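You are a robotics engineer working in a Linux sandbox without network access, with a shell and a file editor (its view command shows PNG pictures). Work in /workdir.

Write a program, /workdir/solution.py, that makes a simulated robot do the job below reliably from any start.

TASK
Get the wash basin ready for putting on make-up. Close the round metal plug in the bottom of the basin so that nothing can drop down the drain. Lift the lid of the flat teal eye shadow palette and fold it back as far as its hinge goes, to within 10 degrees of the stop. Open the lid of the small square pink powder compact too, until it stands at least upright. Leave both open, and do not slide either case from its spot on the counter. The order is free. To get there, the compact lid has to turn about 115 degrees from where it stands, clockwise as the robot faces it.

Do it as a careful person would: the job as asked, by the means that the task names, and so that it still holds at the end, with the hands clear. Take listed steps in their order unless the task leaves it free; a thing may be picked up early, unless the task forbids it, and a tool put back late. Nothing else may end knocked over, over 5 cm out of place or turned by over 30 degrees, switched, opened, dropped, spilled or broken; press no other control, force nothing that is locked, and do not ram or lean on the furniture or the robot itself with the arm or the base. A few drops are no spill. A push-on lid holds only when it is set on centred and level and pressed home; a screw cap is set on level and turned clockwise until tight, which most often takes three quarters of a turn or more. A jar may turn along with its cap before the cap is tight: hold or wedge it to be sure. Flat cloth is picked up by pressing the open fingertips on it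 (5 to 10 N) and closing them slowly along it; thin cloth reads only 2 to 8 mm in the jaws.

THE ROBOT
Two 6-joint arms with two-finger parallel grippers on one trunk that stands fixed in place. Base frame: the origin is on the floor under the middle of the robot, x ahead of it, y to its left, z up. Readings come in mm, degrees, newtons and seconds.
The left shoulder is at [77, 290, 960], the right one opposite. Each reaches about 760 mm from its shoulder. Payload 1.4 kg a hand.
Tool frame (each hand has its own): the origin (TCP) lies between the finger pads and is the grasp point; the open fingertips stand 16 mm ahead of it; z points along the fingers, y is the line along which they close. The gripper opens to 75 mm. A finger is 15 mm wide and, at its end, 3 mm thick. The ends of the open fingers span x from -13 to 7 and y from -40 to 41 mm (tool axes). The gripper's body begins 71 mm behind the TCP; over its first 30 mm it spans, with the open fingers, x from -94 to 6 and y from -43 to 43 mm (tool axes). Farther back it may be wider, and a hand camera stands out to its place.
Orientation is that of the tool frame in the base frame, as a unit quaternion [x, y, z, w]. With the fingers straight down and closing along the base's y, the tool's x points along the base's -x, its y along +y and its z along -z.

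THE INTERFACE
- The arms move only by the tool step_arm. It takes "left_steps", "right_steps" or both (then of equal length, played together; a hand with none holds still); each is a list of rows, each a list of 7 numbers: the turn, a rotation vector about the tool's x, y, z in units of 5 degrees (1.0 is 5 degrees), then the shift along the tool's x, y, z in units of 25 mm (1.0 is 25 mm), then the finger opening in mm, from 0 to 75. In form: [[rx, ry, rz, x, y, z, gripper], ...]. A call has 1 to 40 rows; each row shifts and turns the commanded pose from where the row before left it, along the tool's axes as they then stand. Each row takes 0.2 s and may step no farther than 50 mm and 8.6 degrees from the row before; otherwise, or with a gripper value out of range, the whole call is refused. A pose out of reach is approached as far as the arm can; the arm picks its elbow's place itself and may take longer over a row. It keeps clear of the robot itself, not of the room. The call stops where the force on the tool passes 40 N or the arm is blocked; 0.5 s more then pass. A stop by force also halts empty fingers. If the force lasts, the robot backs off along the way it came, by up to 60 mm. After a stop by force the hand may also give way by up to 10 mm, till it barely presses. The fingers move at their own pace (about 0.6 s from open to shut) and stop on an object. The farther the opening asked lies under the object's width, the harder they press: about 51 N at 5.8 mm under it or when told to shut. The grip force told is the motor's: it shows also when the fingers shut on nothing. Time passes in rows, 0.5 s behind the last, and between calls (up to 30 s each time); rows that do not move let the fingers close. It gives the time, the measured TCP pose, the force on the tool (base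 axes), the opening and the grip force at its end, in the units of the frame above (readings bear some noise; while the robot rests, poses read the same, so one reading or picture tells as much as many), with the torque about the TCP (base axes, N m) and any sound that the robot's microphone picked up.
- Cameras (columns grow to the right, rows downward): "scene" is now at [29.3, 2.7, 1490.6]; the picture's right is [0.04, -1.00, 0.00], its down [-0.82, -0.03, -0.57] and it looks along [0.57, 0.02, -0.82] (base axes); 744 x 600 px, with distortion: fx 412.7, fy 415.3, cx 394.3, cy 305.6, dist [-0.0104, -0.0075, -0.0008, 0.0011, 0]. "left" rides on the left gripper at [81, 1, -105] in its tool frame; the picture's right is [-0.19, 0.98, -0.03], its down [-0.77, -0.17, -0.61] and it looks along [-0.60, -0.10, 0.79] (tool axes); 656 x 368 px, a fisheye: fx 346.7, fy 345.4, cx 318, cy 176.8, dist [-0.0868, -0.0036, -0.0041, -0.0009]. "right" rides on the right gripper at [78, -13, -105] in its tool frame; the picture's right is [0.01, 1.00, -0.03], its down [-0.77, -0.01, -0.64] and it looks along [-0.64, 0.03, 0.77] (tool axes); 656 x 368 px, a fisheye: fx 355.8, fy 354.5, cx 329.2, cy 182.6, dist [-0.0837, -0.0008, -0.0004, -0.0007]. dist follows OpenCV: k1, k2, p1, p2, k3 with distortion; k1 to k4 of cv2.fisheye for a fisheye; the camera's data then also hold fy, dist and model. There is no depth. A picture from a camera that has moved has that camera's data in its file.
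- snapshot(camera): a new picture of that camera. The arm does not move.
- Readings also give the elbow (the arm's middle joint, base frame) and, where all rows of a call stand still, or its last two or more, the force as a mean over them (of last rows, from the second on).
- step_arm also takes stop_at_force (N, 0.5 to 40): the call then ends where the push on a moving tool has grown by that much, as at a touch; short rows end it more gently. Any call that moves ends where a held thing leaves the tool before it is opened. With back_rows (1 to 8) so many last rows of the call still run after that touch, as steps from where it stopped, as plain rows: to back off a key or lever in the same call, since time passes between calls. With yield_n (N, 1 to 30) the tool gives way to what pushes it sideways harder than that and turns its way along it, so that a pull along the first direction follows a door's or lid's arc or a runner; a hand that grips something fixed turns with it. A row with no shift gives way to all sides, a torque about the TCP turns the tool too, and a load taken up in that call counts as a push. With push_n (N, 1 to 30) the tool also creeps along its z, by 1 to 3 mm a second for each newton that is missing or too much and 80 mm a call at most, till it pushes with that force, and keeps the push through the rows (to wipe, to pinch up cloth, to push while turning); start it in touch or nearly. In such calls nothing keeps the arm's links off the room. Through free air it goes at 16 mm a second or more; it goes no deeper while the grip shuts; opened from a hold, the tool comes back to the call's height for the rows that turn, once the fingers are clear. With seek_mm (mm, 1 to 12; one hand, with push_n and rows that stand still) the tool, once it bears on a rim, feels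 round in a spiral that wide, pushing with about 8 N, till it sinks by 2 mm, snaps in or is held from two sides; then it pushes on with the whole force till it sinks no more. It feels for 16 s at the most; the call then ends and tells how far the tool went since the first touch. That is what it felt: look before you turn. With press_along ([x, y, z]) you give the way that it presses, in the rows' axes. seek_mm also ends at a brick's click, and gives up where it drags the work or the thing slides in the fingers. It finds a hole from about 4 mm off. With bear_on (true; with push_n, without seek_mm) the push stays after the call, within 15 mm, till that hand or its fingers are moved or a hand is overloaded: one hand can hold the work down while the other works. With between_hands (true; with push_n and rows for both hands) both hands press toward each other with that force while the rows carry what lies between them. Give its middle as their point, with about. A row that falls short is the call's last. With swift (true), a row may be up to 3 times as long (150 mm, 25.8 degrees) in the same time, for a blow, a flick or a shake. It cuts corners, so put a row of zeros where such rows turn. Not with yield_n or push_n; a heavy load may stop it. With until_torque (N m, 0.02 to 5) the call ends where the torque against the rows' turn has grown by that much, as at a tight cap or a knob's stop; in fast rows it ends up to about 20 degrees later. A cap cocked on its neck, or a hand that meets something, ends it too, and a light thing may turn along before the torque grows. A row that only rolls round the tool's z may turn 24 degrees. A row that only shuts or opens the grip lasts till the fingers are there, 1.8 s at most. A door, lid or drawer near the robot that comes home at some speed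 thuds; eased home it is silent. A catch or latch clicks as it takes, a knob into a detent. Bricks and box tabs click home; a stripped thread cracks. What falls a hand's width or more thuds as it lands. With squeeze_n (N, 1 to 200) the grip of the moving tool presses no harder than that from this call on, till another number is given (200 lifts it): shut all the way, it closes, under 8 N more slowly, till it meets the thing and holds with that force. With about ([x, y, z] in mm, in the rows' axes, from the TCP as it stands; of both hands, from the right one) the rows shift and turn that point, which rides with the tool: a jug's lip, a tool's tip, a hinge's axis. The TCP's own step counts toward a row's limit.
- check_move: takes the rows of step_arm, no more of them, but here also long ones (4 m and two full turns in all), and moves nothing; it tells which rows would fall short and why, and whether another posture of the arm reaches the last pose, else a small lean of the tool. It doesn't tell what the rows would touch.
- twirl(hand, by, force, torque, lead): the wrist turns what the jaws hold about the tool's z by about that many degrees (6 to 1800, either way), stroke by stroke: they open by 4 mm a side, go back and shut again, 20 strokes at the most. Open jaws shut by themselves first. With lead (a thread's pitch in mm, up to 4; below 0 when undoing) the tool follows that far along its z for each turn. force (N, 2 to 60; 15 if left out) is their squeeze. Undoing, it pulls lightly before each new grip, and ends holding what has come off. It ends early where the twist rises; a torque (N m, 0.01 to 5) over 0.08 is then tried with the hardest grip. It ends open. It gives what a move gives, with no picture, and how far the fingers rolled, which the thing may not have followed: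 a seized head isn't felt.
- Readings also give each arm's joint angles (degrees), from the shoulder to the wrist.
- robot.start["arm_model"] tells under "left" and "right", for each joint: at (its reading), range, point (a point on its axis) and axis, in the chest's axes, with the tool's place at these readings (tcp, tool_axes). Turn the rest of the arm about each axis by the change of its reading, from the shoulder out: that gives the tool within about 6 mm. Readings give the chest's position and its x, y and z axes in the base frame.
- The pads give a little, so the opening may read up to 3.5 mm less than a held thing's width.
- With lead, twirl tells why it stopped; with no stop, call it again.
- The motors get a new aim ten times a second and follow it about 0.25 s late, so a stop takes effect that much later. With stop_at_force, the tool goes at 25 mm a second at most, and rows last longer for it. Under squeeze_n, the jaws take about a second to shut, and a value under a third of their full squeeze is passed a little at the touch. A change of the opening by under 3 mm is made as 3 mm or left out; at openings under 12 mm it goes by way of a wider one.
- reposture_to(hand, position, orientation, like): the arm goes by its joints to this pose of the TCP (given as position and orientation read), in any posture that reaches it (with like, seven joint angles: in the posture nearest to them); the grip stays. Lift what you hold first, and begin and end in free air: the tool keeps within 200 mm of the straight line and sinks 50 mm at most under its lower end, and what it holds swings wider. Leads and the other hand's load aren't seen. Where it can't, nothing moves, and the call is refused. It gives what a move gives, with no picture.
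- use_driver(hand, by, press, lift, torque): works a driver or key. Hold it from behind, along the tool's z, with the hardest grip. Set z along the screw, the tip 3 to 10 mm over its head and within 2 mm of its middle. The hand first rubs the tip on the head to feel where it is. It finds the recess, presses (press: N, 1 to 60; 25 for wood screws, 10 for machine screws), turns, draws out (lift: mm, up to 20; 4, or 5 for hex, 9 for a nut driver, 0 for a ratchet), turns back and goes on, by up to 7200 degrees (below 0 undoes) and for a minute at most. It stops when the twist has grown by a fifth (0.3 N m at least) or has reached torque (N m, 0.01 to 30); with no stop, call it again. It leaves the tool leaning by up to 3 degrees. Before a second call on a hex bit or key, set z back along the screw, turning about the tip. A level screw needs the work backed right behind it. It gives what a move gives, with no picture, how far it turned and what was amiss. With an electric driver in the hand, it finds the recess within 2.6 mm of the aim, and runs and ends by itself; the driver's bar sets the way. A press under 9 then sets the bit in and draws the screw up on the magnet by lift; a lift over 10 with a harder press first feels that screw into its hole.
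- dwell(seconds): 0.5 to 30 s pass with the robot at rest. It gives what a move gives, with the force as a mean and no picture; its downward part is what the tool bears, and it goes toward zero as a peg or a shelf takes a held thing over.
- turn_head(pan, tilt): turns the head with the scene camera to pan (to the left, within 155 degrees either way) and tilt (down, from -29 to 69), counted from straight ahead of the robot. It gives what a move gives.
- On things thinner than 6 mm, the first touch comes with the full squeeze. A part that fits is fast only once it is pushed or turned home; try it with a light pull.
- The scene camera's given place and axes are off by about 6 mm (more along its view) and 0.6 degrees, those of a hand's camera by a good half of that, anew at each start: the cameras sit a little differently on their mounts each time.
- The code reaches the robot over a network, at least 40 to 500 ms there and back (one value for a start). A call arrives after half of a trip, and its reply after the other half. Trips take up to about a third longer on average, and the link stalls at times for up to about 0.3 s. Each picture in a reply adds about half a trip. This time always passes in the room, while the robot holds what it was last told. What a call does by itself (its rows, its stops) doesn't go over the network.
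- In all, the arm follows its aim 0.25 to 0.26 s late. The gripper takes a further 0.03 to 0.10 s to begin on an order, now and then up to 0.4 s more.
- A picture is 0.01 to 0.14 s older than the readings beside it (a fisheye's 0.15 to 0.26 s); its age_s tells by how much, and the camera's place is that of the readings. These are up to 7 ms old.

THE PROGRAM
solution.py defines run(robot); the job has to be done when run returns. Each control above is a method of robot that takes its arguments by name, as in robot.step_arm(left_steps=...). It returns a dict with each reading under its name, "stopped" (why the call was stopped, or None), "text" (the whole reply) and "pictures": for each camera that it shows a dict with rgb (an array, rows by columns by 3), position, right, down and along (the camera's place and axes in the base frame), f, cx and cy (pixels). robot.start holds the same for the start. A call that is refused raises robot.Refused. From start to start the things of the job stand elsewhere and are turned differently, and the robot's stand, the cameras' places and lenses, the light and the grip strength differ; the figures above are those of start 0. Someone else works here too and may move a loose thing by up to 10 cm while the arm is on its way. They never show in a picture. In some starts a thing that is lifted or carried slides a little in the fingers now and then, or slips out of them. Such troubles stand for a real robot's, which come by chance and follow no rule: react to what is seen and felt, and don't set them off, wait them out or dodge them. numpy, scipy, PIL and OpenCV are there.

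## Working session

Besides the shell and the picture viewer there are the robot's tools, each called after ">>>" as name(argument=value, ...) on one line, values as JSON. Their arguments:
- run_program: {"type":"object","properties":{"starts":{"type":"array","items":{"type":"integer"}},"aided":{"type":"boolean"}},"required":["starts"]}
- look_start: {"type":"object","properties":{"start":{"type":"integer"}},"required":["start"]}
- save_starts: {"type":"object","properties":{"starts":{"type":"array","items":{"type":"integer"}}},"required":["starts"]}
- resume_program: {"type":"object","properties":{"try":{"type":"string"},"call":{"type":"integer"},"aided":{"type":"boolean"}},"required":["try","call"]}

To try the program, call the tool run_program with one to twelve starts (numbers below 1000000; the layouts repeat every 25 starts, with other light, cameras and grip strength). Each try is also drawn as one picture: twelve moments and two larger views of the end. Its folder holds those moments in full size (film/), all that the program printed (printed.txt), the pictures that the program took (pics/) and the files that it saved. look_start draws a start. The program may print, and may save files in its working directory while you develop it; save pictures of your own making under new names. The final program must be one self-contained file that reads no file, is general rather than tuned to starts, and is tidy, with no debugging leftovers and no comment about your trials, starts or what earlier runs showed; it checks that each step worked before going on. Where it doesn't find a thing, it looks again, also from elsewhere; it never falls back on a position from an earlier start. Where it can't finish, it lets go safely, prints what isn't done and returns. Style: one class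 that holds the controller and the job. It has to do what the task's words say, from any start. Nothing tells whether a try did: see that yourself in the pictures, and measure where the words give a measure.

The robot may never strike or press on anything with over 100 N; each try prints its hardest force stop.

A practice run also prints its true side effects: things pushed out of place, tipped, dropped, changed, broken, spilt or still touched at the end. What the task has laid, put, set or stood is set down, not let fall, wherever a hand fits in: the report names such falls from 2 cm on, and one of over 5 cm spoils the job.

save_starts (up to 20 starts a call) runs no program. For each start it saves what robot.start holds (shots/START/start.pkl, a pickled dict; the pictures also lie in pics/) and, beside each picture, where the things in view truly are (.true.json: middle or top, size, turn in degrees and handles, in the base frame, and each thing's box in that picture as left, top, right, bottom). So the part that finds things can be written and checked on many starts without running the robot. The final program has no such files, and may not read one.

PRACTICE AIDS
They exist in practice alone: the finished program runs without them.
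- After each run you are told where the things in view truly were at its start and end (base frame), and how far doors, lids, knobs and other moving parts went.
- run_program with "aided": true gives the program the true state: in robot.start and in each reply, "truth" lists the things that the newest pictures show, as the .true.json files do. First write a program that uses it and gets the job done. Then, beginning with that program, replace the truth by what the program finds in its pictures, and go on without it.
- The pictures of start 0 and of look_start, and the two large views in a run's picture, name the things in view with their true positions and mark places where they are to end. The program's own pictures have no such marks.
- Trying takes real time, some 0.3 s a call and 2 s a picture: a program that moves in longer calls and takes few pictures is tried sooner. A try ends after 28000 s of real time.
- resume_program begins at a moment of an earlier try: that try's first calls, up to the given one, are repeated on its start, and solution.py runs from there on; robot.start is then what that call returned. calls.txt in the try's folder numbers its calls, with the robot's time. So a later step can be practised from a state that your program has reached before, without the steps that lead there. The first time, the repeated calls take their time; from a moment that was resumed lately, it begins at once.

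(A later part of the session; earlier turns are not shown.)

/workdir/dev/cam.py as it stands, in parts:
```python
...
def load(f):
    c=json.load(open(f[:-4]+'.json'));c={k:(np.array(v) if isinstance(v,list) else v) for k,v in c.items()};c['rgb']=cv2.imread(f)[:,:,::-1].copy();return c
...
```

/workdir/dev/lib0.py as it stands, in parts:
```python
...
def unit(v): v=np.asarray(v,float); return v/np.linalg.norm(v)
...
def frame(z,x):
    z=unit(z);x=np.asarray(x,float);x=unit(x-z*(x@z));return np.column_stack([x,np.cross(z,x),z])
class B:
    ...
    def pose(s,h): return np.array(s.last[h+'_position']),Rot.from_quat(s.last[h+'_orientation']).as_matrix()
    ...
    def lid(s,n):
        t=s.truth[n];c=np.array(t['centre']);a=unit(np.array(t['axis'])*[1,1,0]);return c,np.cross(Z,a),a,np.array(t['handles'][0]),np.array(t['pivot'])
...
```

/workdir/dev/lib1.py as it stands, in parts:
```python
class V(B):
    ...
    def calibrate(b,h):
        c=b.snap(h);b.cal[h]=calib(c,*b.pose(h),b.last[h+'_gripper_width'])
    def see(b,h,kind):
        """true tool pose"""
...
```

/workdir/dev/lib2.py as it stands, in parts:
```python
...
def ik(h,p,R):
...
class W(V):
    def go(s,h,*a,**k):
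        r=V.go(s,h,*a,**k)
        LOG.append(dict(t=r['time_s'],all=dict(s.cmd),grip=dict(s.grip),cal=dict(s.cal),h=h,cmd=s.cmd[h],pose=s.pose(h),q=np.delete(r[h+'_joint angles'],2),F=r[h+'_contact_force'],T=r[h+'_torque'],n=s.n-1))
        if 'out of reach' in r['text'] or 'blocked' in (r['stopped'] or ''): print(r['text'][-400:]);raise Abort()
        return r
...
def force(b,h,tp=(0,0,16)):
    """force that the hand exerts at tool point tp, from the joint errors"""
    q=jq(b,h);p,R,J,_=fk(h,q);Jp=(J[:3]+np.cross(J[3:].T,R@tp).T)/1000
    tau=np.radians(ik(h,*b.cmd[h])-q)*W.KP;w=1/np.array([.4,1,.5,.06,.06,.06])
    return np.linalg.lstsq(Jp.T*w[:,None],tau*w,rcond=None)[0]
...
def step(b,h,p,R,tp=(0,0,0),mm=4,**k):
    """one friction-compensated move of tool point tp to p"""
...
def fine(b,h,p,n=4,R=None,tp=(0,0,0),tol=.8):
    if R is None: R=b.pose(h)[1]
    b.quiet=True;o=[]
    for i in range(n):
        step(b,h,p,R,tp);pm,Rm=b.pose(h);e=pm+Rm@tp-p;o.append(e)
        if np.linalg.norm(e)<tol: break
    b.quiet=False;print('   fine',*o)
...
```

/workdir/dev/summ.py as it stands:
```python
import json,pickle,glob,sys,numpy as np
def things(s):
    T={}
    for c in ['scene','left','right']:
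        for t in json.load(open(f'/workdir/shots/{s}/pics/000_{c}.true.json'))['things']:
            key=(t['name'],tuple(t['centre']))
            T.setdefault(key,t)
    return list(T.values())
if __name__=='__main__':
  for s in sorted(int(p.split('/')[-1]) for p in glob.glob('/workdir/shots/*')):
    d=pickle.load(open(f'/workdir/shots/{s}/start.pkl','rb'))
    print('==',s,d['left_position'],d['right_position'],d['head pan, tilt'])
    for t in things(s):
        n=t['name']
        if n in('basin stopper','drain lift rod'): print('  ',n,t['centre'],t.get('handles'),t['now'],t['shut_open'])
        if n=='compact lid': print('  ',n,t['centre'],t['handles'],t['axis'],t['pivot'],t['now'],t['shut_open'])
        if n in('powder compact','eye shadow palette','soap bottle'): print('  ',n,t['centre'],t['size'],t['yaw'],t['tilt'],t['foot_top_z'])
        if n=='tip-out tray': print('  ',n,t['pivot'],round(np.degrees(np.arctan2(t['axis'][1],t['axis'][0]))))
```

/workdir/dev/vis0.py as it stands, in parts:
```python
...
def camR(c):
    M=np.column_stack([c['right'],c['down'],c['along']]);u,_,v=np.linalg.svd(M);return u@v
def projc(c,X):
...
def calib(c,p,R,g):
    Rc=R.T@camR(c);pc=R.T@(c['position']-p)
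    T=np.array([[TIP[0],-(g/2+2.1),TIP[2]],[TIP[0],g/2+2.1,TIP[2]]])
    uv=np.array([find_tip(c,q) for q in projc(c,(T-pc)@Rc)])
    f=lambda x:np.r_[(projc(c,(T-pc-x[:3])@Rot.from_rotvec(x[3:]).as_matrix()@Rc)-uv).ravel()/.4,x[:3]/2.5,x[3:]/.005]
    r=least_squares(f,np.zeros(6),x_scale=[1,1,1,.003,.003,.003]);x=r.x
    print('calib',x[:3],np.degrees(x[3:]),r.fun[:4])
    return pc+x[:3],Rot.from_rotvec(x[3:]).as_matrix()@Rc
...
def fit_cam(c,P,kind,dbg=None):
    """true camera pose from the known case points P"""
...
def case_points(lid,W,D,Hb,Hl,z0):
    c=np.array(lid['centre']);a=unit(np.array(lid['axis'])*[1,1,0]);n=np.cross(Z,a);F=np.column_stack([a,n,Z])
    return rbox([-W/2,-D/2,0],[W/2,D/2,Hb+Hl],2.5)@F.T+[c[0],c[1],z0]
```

```bash
cd /workdir; python -c "import mujoco" 2>&1 | tail -1; nproc; python - <<'E'
import sys;sys.path.insert(0,'dev')
from summ import *
for s in range(25):
    print(s,[ (t['name'][:3],t['size'],t['tilt']) for t in things(s) if t['name'] in('powder compact','eye shadow palette')],end='; ')
E
cat >> dev/lib2.py <<'E'
def where(b,h,kind,tp):
    """picture; true case-frame place of tool point tp (z over the counter) and true tool axes"""
    import io,contextlib
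    with contextlib.redirect_stdout(io.StringIO()): pt,Rt=b.see(h,kind)
    c,n,a,hd,pv=b.lid(kind);M=np.array([a,n,Z]);k=b.scale(kind)
    b.off=Rt@b.pose(h)[1].T
    return M@(pt+Rt@tp-c)+[0,0,15.4*k]
def scale(b,kind): return b.truth['powder compact' if kind=='clid' else 'eye shadow palette']['size'][0]/(60 if kind=='clid' else 130)
def place(b,h,kind,anz,R,tp,n=3,tol=1.):
    for i in range(n+1):
        w=where(b,h,kind,tp);c,nn,a,hd,pv=b.lid(kind);e=np.array([a,nn,Z]).T@(anz-w)
        if np.linalg.norm(e)<tol or i==n: break
        p,Rm=b.pose(h)
        import io,contextlib
        with contextlib.redirect_stdout(io.StringIO()): b.fine(h,p+Rm@tp+e,n=2,R=b.off.T@R,tp=tp)
    print(b.n-1,'placed',w,'want',np.array(anz,float),'rot',np.degrees(Rot.from_matrix(R.T@b.off@b.pose(h)[1]).as_rotvec()))
    return w
W.where=where;W.scale=scale;W.place=place
E
cat > dev/e13.py <<'E'
def job(b):
    h='left';K='plid'
    c,n,a,hd,pv=b.lid(K);rad=unit((c-[60,300,0])*[1,1,0]);s=-np.sign(a@rad);m=-s*a
    z=unit(m*np.sin(np.radians(45))-Z*np.cos(np.radians(45)))
    R=frame(z,-n);sy=np.sign(R[2,1]);tp=np.array([0,3*sy,16]);print(ik(h,c-m*70,R),ik(h,c-m*70,frame(z,n)),s,n)
    b.go(h,c-m*110+Z*70,R);b.calibrate(h);k=b.scale(K);print(k)
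    b.go(h,c-m*95+Z*35,R,g=0)
    b.place(h,K,[s*(65*k+8),0,24],R,tp,n=1)
    b.place(h,K,[s*(65*k+1.5),0,17],R,tp)
    p0=b.pose(h)[0].copy();c0=b.cmd[h][0].copy();b.quiet=True;M=np.array([a,n,Z])
    for i in range(1,16):
        b.go(h,c0+(m*.5-Z)*i*1.5,mm=.7)
        print(b.n-1,M@(b.pose(h)[0]-p0),b.where(h,K,tp),M@b.force(h,tp),M@(b.lid(K)[0]-c),b.truth[K]['now'])
E
dev/mk e13
```

```text
2
0 [('pow', [64.0, 59.0, 12.0], 0)]; 1 [('pow', [61.0, 56.0, 11.0], 0), ('eye', [135.0, 72.0, 11.0], 0)]; 2 [('pow', [61.0, 56.0, 11.0], 0), ('eye', [124.0, 67.0, 10.0], 2)]; 3 [('pow', [63.0, 58.0, 12.0], 0), ('eye', [131.0, 71.0, 11.0], 1)]; 4 [('pow', [57.0, 52.0, 10.0], 0), ('eye', [139.0, 75.0, 12.0], 0)]; 5 [('pow', [62.0, 57.0, 11.0], 0)]; 6 [('pow', [65.0, 59.0, 12.0], 0), ('eye', [129.0, 70.0, 11.0], 2)]; 7 [('pow', [60.0, 55.0, 11.0], 1), ('eye', [122.0, 66.0, 10.0], 0)]; 8 [('pow', [61.0, 56.0, 11.0], 0), ('eye', [122.0, 66.0, 10.0], 2)]; 9 [('pow', [63.0, 58.0, 12.0], 0)]; 10 [('pow', [59.0, 54.0, 11.0], 0), ('eye', [127.0, 68.0, 11.0], 0)]; 11 [('pow', [56.0, 51.0, 10.0], 0)]; 12 [('pow', [57.0, 52.0, 10.0], 0), ('eye', [132.0, 71.0, 11.0], 0)]; 13 [('pow', [59.0, 54.0, 11.0], 0)]; 14 [('pow', [59.0, 54.0, 11.0], 0)]; 15 [('pow', [62.0, 57.0, 11.0], 0)]; 16 [('pow', [59.0, 54.0, 11.0], 0)]; 17 [('pow', [64.0, 59.0, 12.0], 0), ('eye', [131.0, 70.0, 11.0], 0)]; 18 [('pow', [58.0, 53.0, 11.0], 0)]; 19 [('pow', [57.0, 52.0, 10.0], 0)]; 20 [('eye', [135.0, 73.0, 11.0], 0), ('pow', [55.0, 51.0, 10.0], 0)]; 21 [('pow', [59.0, 54.0, 11.0], 0), ('eye', [129.0, 69.0, 11.0], 1)]; 22 [('pow', [62.0, 57.0, 11.0], 0), ('eye', [135.0, 73.0, 11.0], 0)]; 23 []; 24 [('pow', [64.0, 59.0, 12.0], 0)]; 
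```

>>> run_program(starts=[17], aided=true)

```text
start 17: the program ran to its end; ended at 46 s after 47 calls; force stops 0; side effects: palette is still touched; picture: runs/035_start17/film.png
truly, at the start (base frame, mm): basin stopper middle [489.0, 391.0, 705.0], slid to 14.0 (shut 0.0, open 14.0); compact lid middle [364.0, 652.0, 817.0], turned to -0.0 degrees (shut 0.0, open 115.0); compact lid middle [334.0, 196.0, 818.0], turned to -0.0 degrees (shut 0.0, open 115.0); powder compact middle [335.0, 196.0, 808.0], turned -96.0 degrees; tip-out tray middle [285.0, 423.0, 669.0], turned to -0.0 degrees (shut 0.0, open 40.0); eye shadow palette middle [364.0, 652.0, 808.0], turned -118.0 degrees; hot basin tap middle [641.0, 424.0, 851.0], turned to 0.0 degrees (shut 0.0, open 120.0); cold basin tap middle [644.0, 314.0, 851.0], turned to 0.0 degrees (shut 0.0, open 120.0); drain lift rod middle [660.0, 369.0, 874.0], slid to -0.0 (shut 0.0, open 20.0); small rubber duck middle [654.0, 244.0, 1063.0], turned -118.0 degrees; soap pump middle [639.0, 196.0, 977.0], slid to -0.0 (shut 0.0, open 12.0); fan switch middle [258.0, 714.0, 1198.0], turned to -0.0 degrees (shut 0.0, open 50.0); soap bottle middle [637.0, 188.0, 879.0], turned -131.0 degrees; bathroom light switch middle [207.0, 712.0, 1207.0], turned to 50.0 degrees (shut 0.0, open 50.0); toothbrush middle [684.0, 281.0, 1134.0], turned 2.0 degrees; bath soap box middle [667.0, 177.0, 1059.0], turned -88.0 degrees
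truly, at the end (base frame, mm): basin stopper middle [489.0, 391.0, 705.0], slid to 14.0 (shut 0.0, open 14.0); compact lid middle [395.0, 662.0, 817.0], turned to -0.0 degrees (shut 0.0, open 115.0); compact lid middle [334.0, 196.0, 818.0], turned to -0.0 degrees (shut 0.0, open 115.0); eye shadow palette middle [395.0, 662.0, 808.0], turned -132.0 degrees; tip-out tray middle [285.0, 423.0, 669.0], turned to -0.0 degrees (shut 0.0, open 40.0); powder compact middle [335.0, 196.0, 808.0], turned -96.0 degrees; hot basin tap middle [641.0, 424.0, 851.0], turned to 0.0 degrees (shut 0.0, open 120.0); fan switch middle [258.0, 714.0, 1198.0], turned to -0.0 degrees (shut 0.0, open 50.0); drain lift rod middle [660.0, 369.0, 874.0], slid to -0.0 (shut 0.0, open 20.0); soap pump middle [639.0, 196.0, 977.0], slid to -0.0 (shut 0.0, open 12.0); soap bottle middle [637.0, 188.0, 879.0], turned -131.0 degrees; bathroom light switch middle [207.0, 712.0, 1207.0], turned to 50.0 degrees (shut 0.0, open 50.0); cold basin tap middle [644.0, 314.0, 851.0], turned to 0.0 degrees (shut 0.0, open 120.0); bath soap box middle [667.0, 177.0, 1059.0], turned -88.0 degrees; flush lever middle [505.0, -209.0, 689.0], turned to -0.0 degrees (shut 0.0, open 32.0); small rubber duck middle [654.0, 244.0, 1063.0], turned -118.0 degrees
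truly, parts that move: basin stopper slides from 0 (shut) to 14 (open) mm: 14 at the start, 14 to 14 on the way, 14 at the end; compact lid turns from 0 (shut) to 115 (open) degrees: -0 at the start, -0 to -0 on the way, -0 at the end; compact lid turns from 0 (shut) to 115 (open) degrees: -0 at the start, -0 to -0 on the way, -0 at the end; tip-out tray turns from 0 (shut) to 40 (open) degrees: -0 at the start, -0 to -0 on the way, -0 at the end; hot basin tap turns from 0 (shut) to 120 (open) degrees: 0 at the start, 0 to 0 on the way, 0 at the end; cold basin tap turns from 0 (shut) to 120 (open) degrees: 0 at the start, 0 to 0 on the way, 0 at the end; drain lift rod slides from 0 (shut) to 20 (open) mm: -0 at the start, -0 to -0 on the way, -0 at the end; soap pump slides from 0 (shut) to 12 (open) mm: -0 at the start, -0 to -0 on the way, -0 at the end
.4   3.1   9.4] [ 4.6 -1.1 -4.1] [ 18.2 -15.3   0. ] -0.0
28 [-0.7  2.  -8.4] [-76.1   3.1   9.5] [ 6.3 -1.6 -5.6] [ 18.2 -15.3   0. ] -0.0
30 [ 0.2  1.3 -8.5] [-74.5   3.5   8.9] [ 7.4 -1.9 -6.7] [ 18.2 -15.3   0. ] -0.0
32 [ 0.8  1.9 -9. ] [-73.8   3.6   8.8] [ 9.4 -2.4 -8.6] [ 18.2 -15.3   0. ] -0.0
34 [ 1.9  1.7 -9.3] [-73.8   2.9   8.6] [10.7 -2.7 -9.8] [ 19.2 -17.    0. ] -0.0
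36 [ 2.5  1.5 -9.3] [-73.8   4.4   8.6] [ 12.4  -3.1 -11.3] [ 19.2 -17.    0. ] -0.0
38 [ 3.6  1.  -9.4] [-73.9   4.9   8.7] [ 13.2  -3.4 -12.1] [ 20.1 -18.8   0. ] -0.0
40 [ 4.4  1.2 -9.7] [-73.2   5.3   7.8] [ 14.6  -3.7 -13.3] [ 20.6 -19.7   0. ] -0.0
42 [ 4.3  1.  -9.7] [-74.2   4.9   9. ] [ 16.6  -4.3 -14.8] [ 20.6 -19.7   0. ] -0.0
44 [  6.2   0.8 -10. ] [-73.1   6.    7.6] [ 17.   -4.5 -15.4] [ 22.9 -21.9   0. ] -0.0
46 [ 7.   0.6 -9.9] [-73.1   6.2   7.7] [ 18.3  -4.8 -16.4] [ 23.3 -22.7   0. ] -0.0
```

```bash
cd /workdir; dev/last '5p;7p;10p;$p' | head -12
```

```text
[-49.3  18.3 147.6 -30.2  99.   99.1] [-33.   22.6 139.  -22.7 110.2 -68.4] -1.0 [-0.9  0.5  0. ]
1  t 5.2 p [311.9 555.9 890.9] err [-0.7  1.2  3.9] [ 0.2 -0.2 -0.4] F [-0.4, 0.4, 2.8] g 75.0 None
calib [-4.4  3.5  2.1] [-0.2 -0.1  0. ] [ 0.3 -0.1 -0.1  0.2]
1.0076923076923077
3  t 7.1 p [319.6 568.8 854.9] err [-0.   0.8  2.9] [ 0.3 -0.1 -0.1] F [1.6, -1.2, 2.3] g 0.0 None
7 placed [-74.   -0.4  22.8] want [-73.5   0.   24. ] rot [-0.3 -0.3  0.1]
17 placed [-73.2   2.9  17.3] want [-67.   0.  17.] rot [ 1.  -0.3  0.4]
18 [-1.6  1.4 -4. ] [-76.2   3.2  13.3] [-0.6  0.4  0.5] [ 18.2 -15.3   0. ] -0.0
20 [-1.9  1.9 -5.3] [-76.5   3.8  11.5] [ 0.8  0.  -0.5] [ 18.2 -15.3   0. ] -0.0
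22 [-2.3  1.8 -8.1] [-78.7   3.1   9.2] [ 1.4 -0.2 -1.1] [ 18.2 -15.3   0. ] -0.0
24 [-1.6  2.  -8.2] [-77.5   2.9   9.8] [ 2.9 -0.6 -2.5] [ 18.2 -15.3   0. ] -0.0
26 [-1.1  1.9 -8.4] [-76.4   3.1   9.4] [ 4.6 -1.1 -4.1] [ 18.2 -15.3   0. ] -0.0
```

View /workdir/dev/t.png

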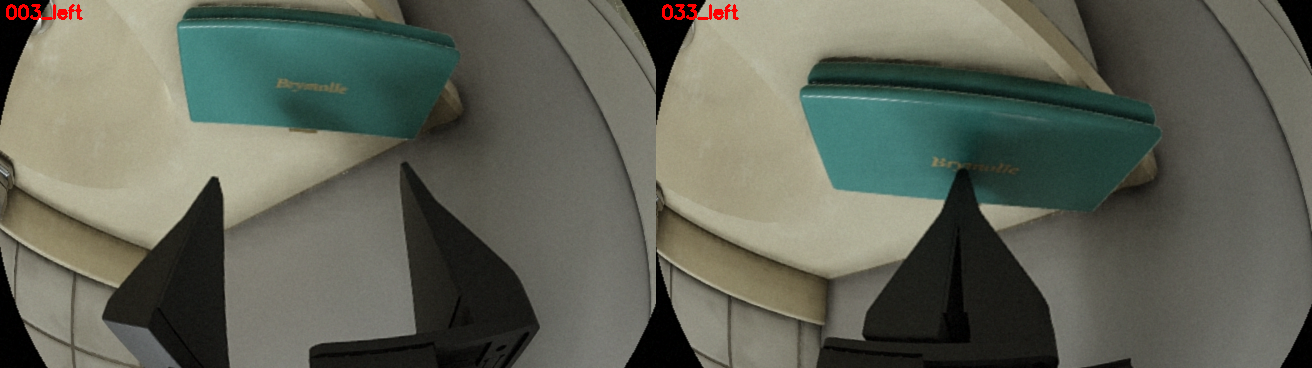

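```bash
cd /workdir; dev/last '5p;7p;10p;$p' >/dev/null
```

```text
(no output)
```

View /workdir/dev/t.png

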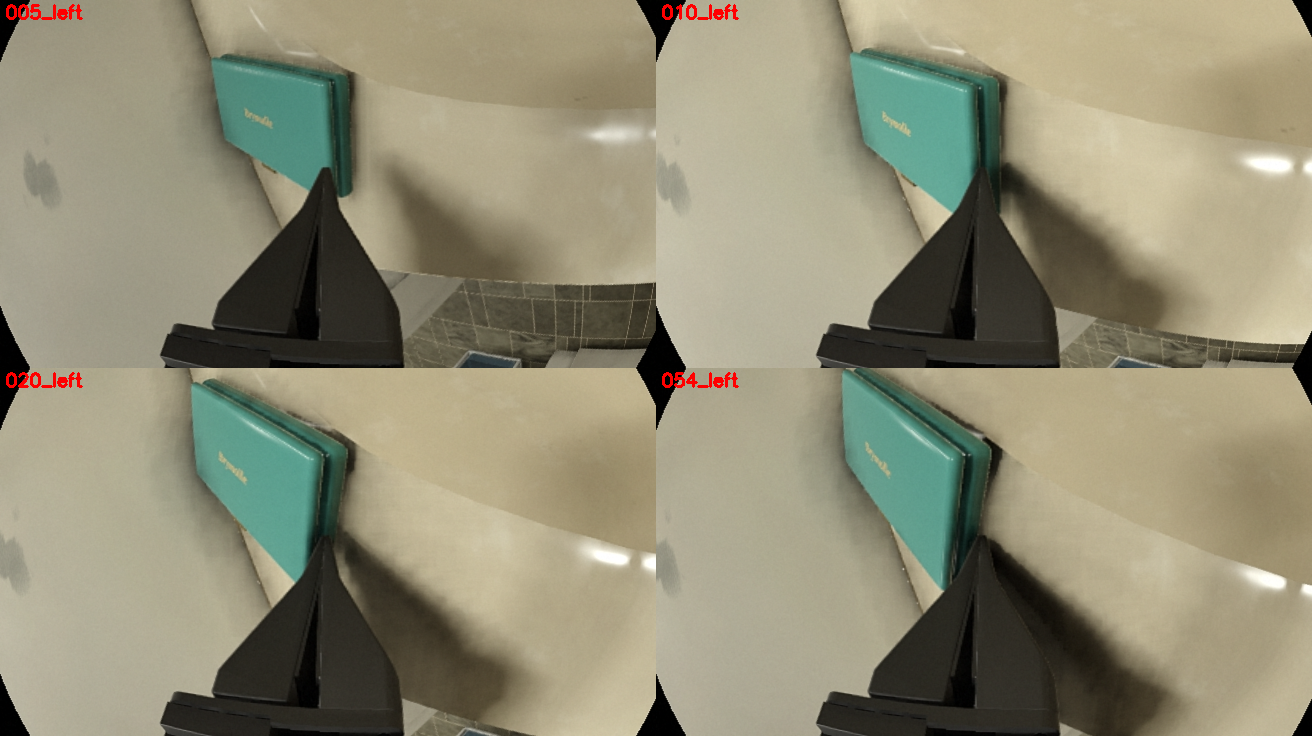

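```bash
cd /workdir; cat runs/035*/pics/020_left.json | head -c 900; echo; ls runs/032*/pics | tr '\n' ' '; cat runs/032*/calls.txt | head -12; cat dev/cam.py dev/crop.py; python - <<'E'
import pickle
d=pickle.load(open('/workdir/shots/17/start.pkl','rb'));print(d.keys());print(d['text'][:1800]); print({k:v for k,v in d['pictures']['left'].items() if k!='rgb'})
E
```

```text
{"position": [370.1, 492.7, 895.7], "right": [-0.2782, -0.5636, -0.7778], "down": [-0.9374, -0.0174, 0.348], "along": [-0.2097, 0.8259, -0.5234], "f": 358.4, "cx": 332.7, "cy": 183.5, "fy": 357.1, "dist": [-0.1006, 0.0126, -0.0043, -0.0009], "model": "fisheye", "age_s": 0.171}
000_left.json 000_left.png 000_right.json 000_right.png 000_scene.json 000_scene.png 002_left.json 002_left.png 003_left.json 003_left.png 011_left.json 011_left.png 013_left.json 013_left.png 015_left.json 015_left.png 017_left.json 017_left.png 020_left.json 020_left.png 022_left.json 022_left.png 024_left.json 024_left.png 027_left.json 027_left.png 029_left.json 029_left.png 031_left.json 031_left.png 033_left.json 033_left.png 1 3.0 s step_arm
2 3.0 s snapshot
3 3.2 s snapshot
4 6.1 s step_arm
5 7.2 s step_arm
6 8.4 s step_arm
7 10.4 s step_arm
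8 12.6 s step_arm
9 12.7 s snapshot
10 13.9 s step_arm
11 13.9 s snapshot
12 15.2 s step_arm
import numpy as np,cv2,json
from scipy.spatial.transform import Rotation as Rot
np.set_printoptions(precision=2,suppress=True,linewidth=200)
def load(f):
    c=json.load(open(f[:-4]+'.json'));c={k:(np.array(v) if isinstance(v,list) else v) for k,v in c.items()};c['rgb']=cv2.imread(f)[:,:,::-1].copy();return c
def camR(c):
    M=np.column_stack([c['right'],c['down'],c['along']]);u,_,v=np.linalg.svd(M);return u@v
def projc(c,X):
    d=c['dist']
    if c['model']=='fisheye':
        r=np.hypot(X[...,0],X[...,1])+1e-9;th=np.arctan2(r,X[...,2]);t2=th*th
        s=th*(1+t2*(d[0]+t2*(d[1]+t2*(d[2]+t2*d[3]))))/r;x,y=X[...,0]*s,X[...,1]*s
    else:
        a,b=X[...,0]/X[...,2],X[...,1]/X[...,2];r2=a*a+b*b;k=1+r2*(d[0]+r2*(d[1]+r2*d[4]))
        x=a*k+2*d[2]*a*b+d[3]*(r2+2*a*a);y=b*k+d[2]*(r2+2*b*b)+2*d[3]*a*b
    return np.stack([c['f']*x+c['cx'],c['fy']*y+c['cy']],-1)
def proj(c,P): return projc(c,(np.asarray(P,float)-c['position'])@camR(c))
def rayc(c,px):
    K=np.array([[c['f'],0,c['cx']],[0,c['fy'],c['cy']],[0,0,1]]);px=np.asarray(px,float).reshape(-1,1,2)
    n=(cv2.fisheye.undistortPoints(px,K,c['dist']) if c['model']=='fisheye' else cv2.undistortPoints(px,K,c['dist'])).reshape(-1,2)
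    v=np.c_[n,np.ones(len(n))];return v/np.linalg.norm(v,axis=1)[:,None]
import pickle,cv2,numpy as np,json
tiles=[]
for s in range(25):
    d=pickle.load(open(f'shots/{s}/start.pkl','rb'))
    for c in ['left','right']:
        for t in json.load(open(f'shots/{s}/pics/000_{c}.true.json'))['things']:
            if t['name'] in('powder compact','eye shadow palette') and 'box' in t:
                l,tp,r,b=t['box']
                if min(r-l,b-tp)>75:
                    cx,cy=(l+r)//2,(tp+b)//2
                    im=cv2.getRectSubPix(d['pictures'][c]['rgb'][:,:,::-1].copy(),(140,140),(cx,cy))
                    im=cv2.resize(im,None,fx=2.2,fy=2.2,interpolation=cv2.INTER_CUBIC)
                    cv2.putText(im,f'{s}{c}',(5,20),0,.6,(0,0,255),2)
                    tiles.append(im)
print(len(tiles))
tiles=tiles[:24]
while len(tiles)%6: tiles.append(tiles[0]*0)
cv2.imwrite('dev/c.png',np.vstack([np.hstack(tiles[i:i+6]) for i in range(0,len(tiles),6)]))
dict_keys(['stopped', 'text', 'time_s', 'left_position', 'left_orientation', 'left_contact_force', 'left_torque', 'left_gripper_width', 'left_finger_force', 'left_joint angles', 'left_elbow', 'right_position', 'right_orientation', 'right_contact_force', 'right_torque', 'right_gripper_width', 'right_finger_force', 'right_joint angles', 'right_elbow', 'chest position', 'chest axes', 'head pan, tilt', 'pictures', 'arm_model'])
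time_s: 0.0
left_position: [309.9, 382.6, 989.7]
left_orientation: [0.005, 1.0, 0.003, 0.001]
left_contact_force: [0.8, -0.4, 0.3]
left_torque: [0.02, 0.0, -0.01]
left_gripper_width: 75.0
left_finger_force: 0.0
left_joint angles: [-15.4, 7.0, 0.0, 94.9, 77.9, 90.4, -16.0]
left_elbow: [109.9, 313.8, 1222.1]
right_position: [272.3, 19.0, 989.7]
right_orientation: [-0.003, 1.0, -0.001, 0.003]
right_contact_force: [-0.1, -0.1, -0.7]
right_torque: [0.0, -0.01, 0.0]
right_gripper_width: 75.0
right_finger_force: 0.1
right_joint angles: [51.3, 32.3, 0.0, 60.7, 86.9, 90.3, 51.0]
right_elbow: [161.0, -173.9, 1183.0]
chest position: [-0.2, -0.0, 960.0]
chest axes: [[1.0, 0.0, 0.0], [0.0, 1.0, 0.0], [0.0, 0.0, 1.0]]
head pan, tilt: [28.6, 63.7]
{'position': array([ 225.2,  390.2, 1099. ]), 'right': array([ 0.0309,  0.9982, -0.0508]), 'down': array([0.8306, 0.0026, 0.5569]), 'along': array([ 0.556 , -0.0594, -0.829 ]), 'f': 358.4, 'cx': 332.7, 'cy': 183.5, 'fy': 357.1, 'dist': array([-0.1006,  0.0126, -0.0043, -0.0009]), 'model': 'fisheye', 'age_s': 0.183}
```

```bash
cd /workdir; cat > dev/o5.py <<'E'
import sys,json
for f in('lib0','vis0','lib1','lib2'): exec(open(f'/workdir/dev/{f}.py').read())
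sys.path.insert(0,'/workdir/dev');from cam import load
def doit(run,st,calp,pic,lid,W):
    d=pickle.load(open(f'/workdir/shots/{st}/start.pkl','rb'));c0=d['pictures']['left'];R0=Rot.from_quat(d['left_orientation']).as_matrix();p0=np.array(d['left_position'])
    Rc=R0.T@camR(c0);pc=R0.T@(c0['position']-p0)
    def tool(c): R=camR(c)@Rc.T;return c['position']-R@pc,R
    c=load(f'/workdir/runs/{run}/pics/{calp}_left.png');pc2,Rc2=calib(c,*tool(c),75)
    c=load(f'/workdir/runs/{run}/pics/{pic}_left.png');k=W/130;z0=lid['centre'][2]-15.4*k
    P=case_points(lid,W,70*k,11*k,8*k,z0);dbg=[]
    p,R,x,n,e=fit_cam(c,P,'plid',dbg);Rt=R@Rc2.T;pt=p-Rt@pc2
    print(n,e,'true-read',pt-tool(c)[0],np.degrees(Rot.from_matrix(Rt@tool(c)[1].T).as_rotvec()))
    for tp in([6,0,16],[-5,0,16]): print(tp,'height',(pt+Rt@tp)[2]-z0)
    im=cv2.resize(c['rgb'][:,:,::-1],None,fx=4,fy=4,interpolation=cv2.INTER_CUBIC)
    for q in dbg[0][1]: cv2.circle(im,tuple(((q+.5)*4).astype(int)),1,(0,0,255),-1)
    for tp in([6,0,16],[-5,0,16]): cv2.circle(im,tuple(((projc(c,(np.array(tp)-pc2)@Rc2)+.5)*4).astype(int)),2,(0,255,255),-1)
    m=(dbg[0][1].mean(0)*4).astype(int);return cv2.getRectSubPix(im,(1500,800),(int(m[0]),int(m[1])+20))
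A=doit('032_start1',1,'002','011',dict(centre=[343,608,815],axis=[.57,-.82,0]),135)
B_=doit('035_start17',17,'002','054',dict(centre=[395,662,817],axis=[np.cos(np.radians(48)),np.sin(np.radians(48)),0]),131)
cv2.imwrite('/workdir/dev/t.png',np.hstack([A,B_[:,400:1100]]))
E
ls runs/035*/pics | head -10 | tr '\n' ' '; python dev/o5.py
```

```text
000_left.json 000_left.png 000_right.json 000_right.png 000_scene.json 000_scene.png 003_left.json 003_left.png 005_left.json 005_left.png calib [0.81 0.6  1.98] [-0.05  0.06  0.04] [ 0.07 -0.11 -0.05  0.06]
116 0.24072842303852415 true-read [-4.89 -3.46  2.2 ] [-0.6  -3.55  0.5 ]
[6, 0, 16] height 20.881217289611982
[-5, 0, 16] height 26.321625362551913Traceback (most recent call last):
  File "/workdir/dev/o5.py", line 19, in <module>
    B_=doit('035_start17',17,'002','054',dict(centre=[395,662,817],axis=[np.cos(np.radians(48)),np.sin(np.radians(48)),0]),131)
  File "/workdir/dev/o5.py", line 8, in doit
    c=load(f'/workdir/runs/{run}/pics/{calp}_left.png');pc2,Rc2=calib(c,*tool(c),75)
  File "/workdir/dev/cam.py", line 5, in load
    c=json.load(open(f[:-4]+'.json'));c={k:(np.array(v) if isinstance(v,list) else v) for k,v in c.items()};c['rgb']=cv2.imread(f)[:,:,::-1].copy();return c
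                ~~~~^^^^^^^^^^^^^^^^
FileNotFoundError: [Errno 2] No such file or directory: '/workdir/runs/035_start17/pics/002_left.json'
```

View /workdir/dev/t.png

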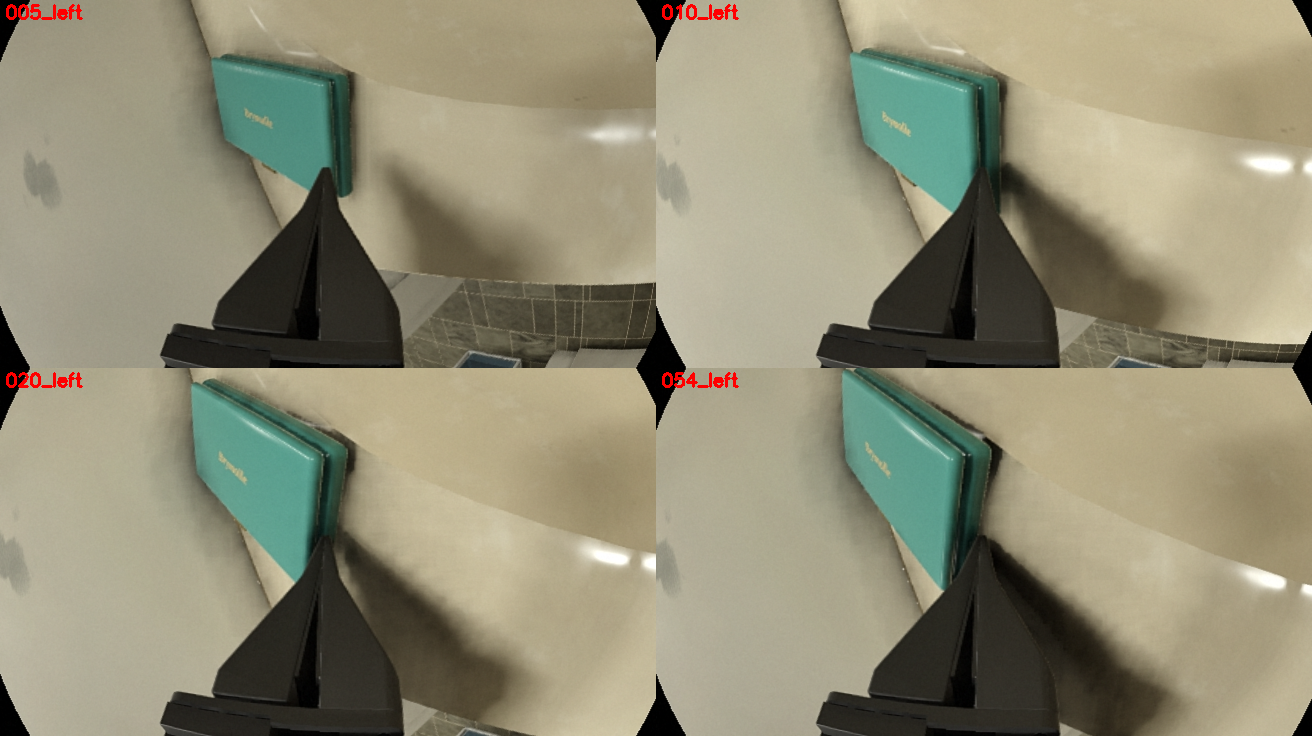

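```bash
cd /workdir; sed -i "s/17,'002'/17,'003'/" dev/o5.py; python dev/o5.py
```

```text
calib [0.81 0.6  1.98] [-0.05  0.06  0.04] [ 0.07 -0.11 -0.05  0.06]
116 0.24072842303852415 true-read [-4.89 -3.46  2.2 ] [-0.6  -3.55  0.5 ]
[6, 0, 16] height 20.881217289611982
[-5, 0, 16] height 26.321625362551913
calib [-4.34  3.67  2.19] [-0.12 -0.08 -0.09] [ 0.26  0.05 -0.14  0.02]
100 0.4187920031069256 true-read [  0.35 -13.32   1.04] [-0.27  1.89 -2.49]
[6, 0, 16] height 5.552035505935351
[-5, 0, 16] height 5.5608855766955685
```

View /workdir/dev/t.png

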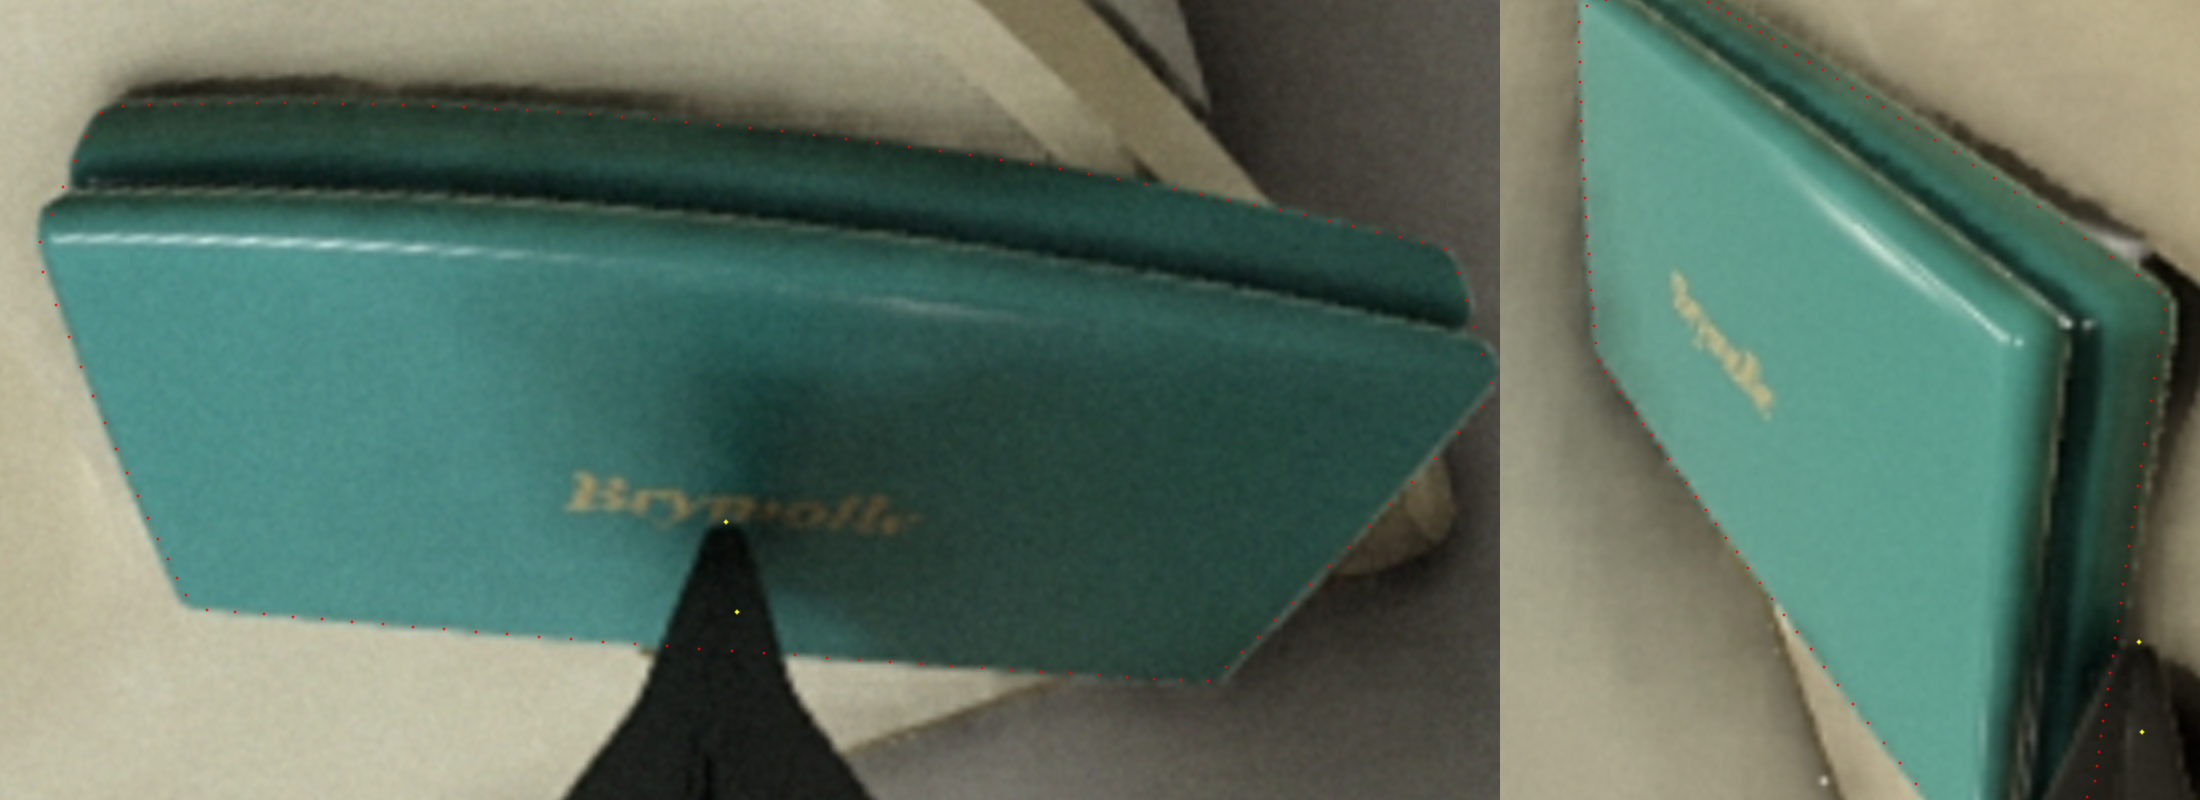

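```bash
cd /workdir; cat >> dev/lib2.py <<'E'
def tip(b,h,tp=(0,0,16)): p,R=b.pose(h);return p+R@tp
def touch(b,h,d,tp=(0,0,16),F=2.5,dist=30):
    """move along d until the wrist gives; returns the tip reading there"""
    q=b.quiet=True
    for i in range(int(dist/4)):
        b.go(h,b.cmd[h][0]+d*4,mm=4)
        if b.force(h,tp)@d>F: break
    b.quiet=False;print(b.n-1,'touch',b.tip(h,tp),b.force(h,tp));return b.tip(h,tp)
W.tip=tip;W.touch=touch
E
cat > dev/e13.py <<'E'
def job(b):
    h='left';K='plid'
    c,n,a,hd,pv=b.lid(K);rad=unit((c-[60,300,0])*[1,1,0]);s=-np.sign(a@rad);m=-s*a
    z=unit(m*np.sin(np.radians(45))-Z*np.cos(np.radians(45)))
    R=frame(z,-n);tp=np.array([0,0,16])
    b.go(h,c-m*110+Z*70,R);b.calibrate(h);k=b.scale(K)
    b.go(h,c-m*70+Z*35,R,g=0)
    b.place(h,K,[s*(65*k-6),0,30],R,tp,n=1);R=b.pose(h)[1]
    p0=b.touch(h,-Z,F=1.5);print(b.where(h,K,tp))
    b.fine(h,p0+Z*5,1,R,tp);b.fine(h,p0+Z*5-m*20,1,R,tp);b.fine(h,p0-Z*3.5-m*18,3,R,tp)
    M=np.array([m,n,Z])
    def line(): print(b.n-1,M@(b.tip(h)-p0),b.where(h,K,tp),M@b.force(h,tp),M@(b.lid(K)[0]-c),b.truth[K]['now'])
    for d in range(15,0,-2):
        b.quiet=True;b.step(h,p0-Z*3.5-m*d,R,tp);line()
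        if m@(b.lid(K)[0]-c)>.9: break
    for i in range(1,12):
        b.step(h,p0-Z*(3.5+i)-m*(d-.6*i),R,tp);line()
        if b.force(h,tp)[2]<-2: break
E
dev/mk e13
```

```text
(no output)
```

>>> run_program(starts=[17], aided=true)

```text
start 17: the program ran to its end; ended at 31 s after 25 calls; force stops 0; side effects: palette/lid is still touched; picture: runs/036_start17/film.png
truly, at the start (base frame, mm): basin stopper middle [489.0, 391.0, 705.0], slid to 14.0 (shut 0.0, open 14.0); compact lid middle [364.0, 652.0, 817.0], turned to -0.0 degrees (shut 0.0, open 115.0); compact lid middle [334.0, 196.0, 818.0], turned to -0.0 degrees (shut 0.0, open 115.0); powder compact middle [335.0, 196.0, 808.0], turned -96.0 degrees; tip-out tray middle [285.0, 423.0, 669.0], turned to -0.0 degrees (shut 0.0, open 40.0); eye shadow palette middle [364.0, 652.0, 808.0], turned -118.0 degrees; hot basin tap middle [641.0, 424.0, 851.0], turned to 0.0 degrees (shut 0.0, open 120.0); cold basin tap middle [644.0, 314.0, 851.0], turned to 0.0 degrees (shut 0.0, open 120.0); drain lift rod middle [660.0, 369.0, 874.0], slid to -0.0 (shut 0.0, open 20.0); small rubber duck middle [654.0, 244.0, 1063.0], turned -118.0 degrees; soap pump middle [639.0, 196.0, 977.0], slid to -0.0 (shut 0.0, open 12.0); fan switch middle [258.0, 714.0, 1198.0], turned to -0.0 degrees (shut 0.0, open 50.0); soap bottle middle [637.0, 188.0, 879.0], turned -131.0 degrees; bathroom light switch middle [207.0, 712.0, 1207.0], turned to 50.0 degrees (shut 0.0, open 50.0); toothbrush middle [684.0, 281.0, 1134.0], turned 2.0 degrees; bath soap box middle [667.0, 177.0, 1059.0], turned -88.0 degrees
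truly, at the end (base frame, mm): basin stopper middle [489.0, 391.0, 705.0], slid to 14.0 (shut 0.0, open 14.0); compact lid middle [366.0, 654.0, 817.0], turned to -0.0 degrees (shut 0.0, open 115.0); compact lid middle [334.0, 196.0, 818.0], turned to -0.0 degrees (shut 0.0, open 115.0); eye shadow palette middle [366.0, 654.0, 808.0], turned -118.0 degrees; tip-out tray middle [285.0, 423.0, 669.0], turned to -0.0 degrees (shut 0.0, open 40.0); powder compact middle [335.0, 196.0, 808.0], turned -96.0 degrees; hot basin tap middle [641.0, 424.0, 851.0], turned to 0.0 degrees (shut 0.0, open 120.0); fan switch middle [258.0, 714.0, 1198.0], turned to -0.0 degrees (shut 0.0, open 50.0); drain lift rod middle [660.0, 369.0, 874.0], slid to -0.0 (shut 0.0, open 20.0); soap pump middle [639.0, 196.0, 977.0], slid to -0.0 (shut 0.0, open 12.0); bathroom light switch middle [207.0, 712.0, 1207.0], turned to 50.0 degrees (shut 0.0, open 50.0); soap bottle middle [637.0, 188.0, 879.0], turned -131.0 degrees; cold basin tap middle [644.0, 314.0, 851.0], turned to 0.0 degrees (shut 0.0, open 120.0); bath soap box middle [667.0, 177.0, 1059.0], turned -88.0 degrees; flush lever middle [505.0, -209.0, 689.0], turned to -0.0 degrees (shut 0.0, open 32.0); small rubber duck middle [654.0, 244.0, 1063.0], turned -118.0 degrees
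truly, parts that move: basin stopper slides from 0 (shut) to 14 (open) mm: 14 at the start, 14 to 14 on the way, 14 at the end; compact lid turns from 0 (shut) to 115 (open) degrees: -0 at the start, -0 to -0 on the way, -0 at the end; compact lid turns from 0 (shut) to 115 (open) degrees: -0 at the start, -0 to -0 on the way, -0 at the end; tip-out tray turns from 0 (shut) to 40 (open) degrees: -0 at the start, -0 to -0 on the way, -0 at the end; hot basin tap turns from 0 (shut) to 120 (open) degrees: 0 at the start, 0 to 0 on the way, 0 at the end; cold basin tap turns from 0 (shut) to 120 (open) degrees: 0 at the start, 0 to 0 on the way, 0 at the end; drain lift rod slides from 0 (shut) to 20 (open) mm: -0 at the start, -0 to -0 on the way, -0 at the end; soap pump slides from 0 (shut) to 12 (open) mm: -0 at the start, -0 to -0 on the way, -0 at the end
1  t 5.2 p [311.9 555.9 890.9] err [-0.7  1.2  3.9] [ 0.2 -0.2 -0.4] F [-0.4, 0.4, 2.8] g 75.0 None
calib [-4.4  3.5  2.1] [-0.2 -0.1  0. ] [ 0.3 -0.1 -0.1  0.2]
3  t 7.1 p [328.7 589.2 852.9] err [-2.6 -0.9  0.9] [ 0.1  0.  -0.1] F [-0.1, -3.0, 1.7] g 0.0 None
7 placed [-59.6   0.2  29.4] want [-59.5   0.   30. ] rot [-0.1  0.  -0.2]
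13 touch [344.6 623.8 825. ] [-0.8 -1.1 -1.6]
[-46.2  -3.5  25.8]
   fine [ 0.5 -0.9  0.3]
   fine [0.8 3.2 4. ]
   fine [2.4 2.2 3.8] [2.  2.7 3.7] [2.2 2.6 3.7]
20 [-12.   -0.8   0.2] [-59.6  -3.7  26.1] [ 2.9 -0.9 -4.4] [ 2.7 -0.8  0. ] -0.0
22 [-11.2  -0.8   0.1] [-58.3  -3.4  25.6] [-1.1  0.3  0.4] [ 2.7 -0.8  0. ] -0.0
24 [-8.9 -0.9 -0.1] [-56.4  -4.1  25.7] [ 0.1 -0.2 -2. ] [ 2.7 -0.8  0. ] -0.0
```

```bash
cd /workdir; cat > dev/lg.py <<'E'
import sys,glob
for f in('lib0','vis0','lib1','lib2'): exec(open(f'/workdir/dev/{f}.py').read())
d=glob.glob('/workdir/runs/%s*'%sys.argv[1])[0]
for e in pickle.load(open(d+'/log.pkl','rb')):
    if int(sys.argv[2])<=e['n']<=int(sys.argv[3]):
        p,R=e['pose'];pc,Rc=e['cmd'];print(e['n'],p+R@[0,0,16],'cmd',pc+Rc@[0,0,16],np.round(ik(e['h'],pc,Rc)-e['q'],2).tolist(),e['F'])
E
python dev/lg.py 036 3 18
```

```text
3 [334.  599.2 841.6] cmd [336.6 600.1 840.7] [0.26, 0.62, -0.65, 0.15, 0.13, 0.34] [-0.1, -3.0, 1.7]
5 [335.1 612.9 830. ] cmd [334.4 614.  828.7] [-0.25, 0.46, 0.07, -0.53, -0.27, 0.55] [-0.4, -1.8, 3.1]
6 [335.  611.6 829. ] cmd [332.8 611.2 826.5] [-0.36, 0.25, 0.11, 0.18, -0.29, 0.09] [-0.5, -0.3, 1.5]
8 [334.5 612.1 825.4] cmd [332.8 611.2 822.5] [-0.26, 0.36, 0.3, -0.22, -0.29, 0.09] [-1.1, -0.3, 1.9]
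9 [336.5 615.3 825. ] cmd [332.8 611.2 818.5] [-0.16, 0.28, 0.38, 0.88, -0.19, 0.09] [0.2, -3.2, 4.1]
10 [338.4 617.4 825.3] cmd [332.8 611.2 814.5] [-0.16, 0.62, 0.54, 1.08, -0.19, 0.09] [-0.8, -0.8, 3.1]
11 [340.2 619.4 825.4] cmd [332.8 611.2 810.5] [-0.16, 0.77, 0.57, 1.69, -0.19, 0.09] [-0.4, -1.1, 2.8]
12 [342.1 622.2 825.2] cmd [332.8 611.2 806.5] [-0.16, 0.94, 0.69, 2.5, -0.19, 0.09] [0.0, -1.4, 4.8]
13 [344.6 623.8 825. ] cmd [332.8 611.2 802.5] [-0.26, 1.12, 0.8, 3.12, -0.19, -0.01] [-2.1, -2.5, 6.8]
15 [345.1 622.9 830.3] cmd [346.  626.7 837.2] [-0.24, -0.88, -0.84, 1.25, -0.2, -0.11] [0.9, -0.2, -3.0]
16 [336.  609.3 834. ] cmd [336.6 607.5 836.3] [0.35, -0.66, 0.23, 0.32, 0.26, 0.19] [1.0, 2.6, -0.8]
17 [338.6 610.1 825.3] cmd [336.6 604.9 817.9] [0.01, 0.44, 0.1, 1.18, -0.39, 0.31] [-1.8, -0.4, 3.0]
18 [338.2 610.6 825.2] cmd [333.7 605.5 816.4] [-0.09, 0.35, 0.06, 1.84, -0.09, -0.04] [-0.3, -0.4, 0.7]
```

```bash
cd /workdir; ls runs/036*/pics/*.png | tail -6; python - <<'E'
s=open('/workdir/dev/o5.py').read();s=s[:s.index('A=doit')]
exec(s)
import glob
f=sorted(glob.glob('/workdir/runs/036*/pics/*.png'))[-4][-12:-9]
A=doit('036_start17',17,'003',f,dict(centre=[366,654,817],axis=[np.cos(np.radians(62)),np.sin(np.radians(62)),0]),131)
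cv2.imwrite('/workdir/dev/t.png',A)
E
```

```text
runs/036_start17/pics/005_left.png
runs/036_start17/pics/009_left.png
runs/036_start17/pics/017_left.png
runs/036_start17/pics/025_left.png
runs/036_start17/pics/028_left.png
runs/036_start17/pics/030_left.png
calib [-4.34  3.67  2.19] [-0.12 -0.08 -0.09] [ 0.26  0.05 -0.14  0.02]
97 0.2757326802531643 true-read [  2.99 -12.22   2.75] [-1.13  2.22 -1.58]
[6, 0, 16] height 25.756003315698308
[-5, 0, 16] height 25.567697217968885
```

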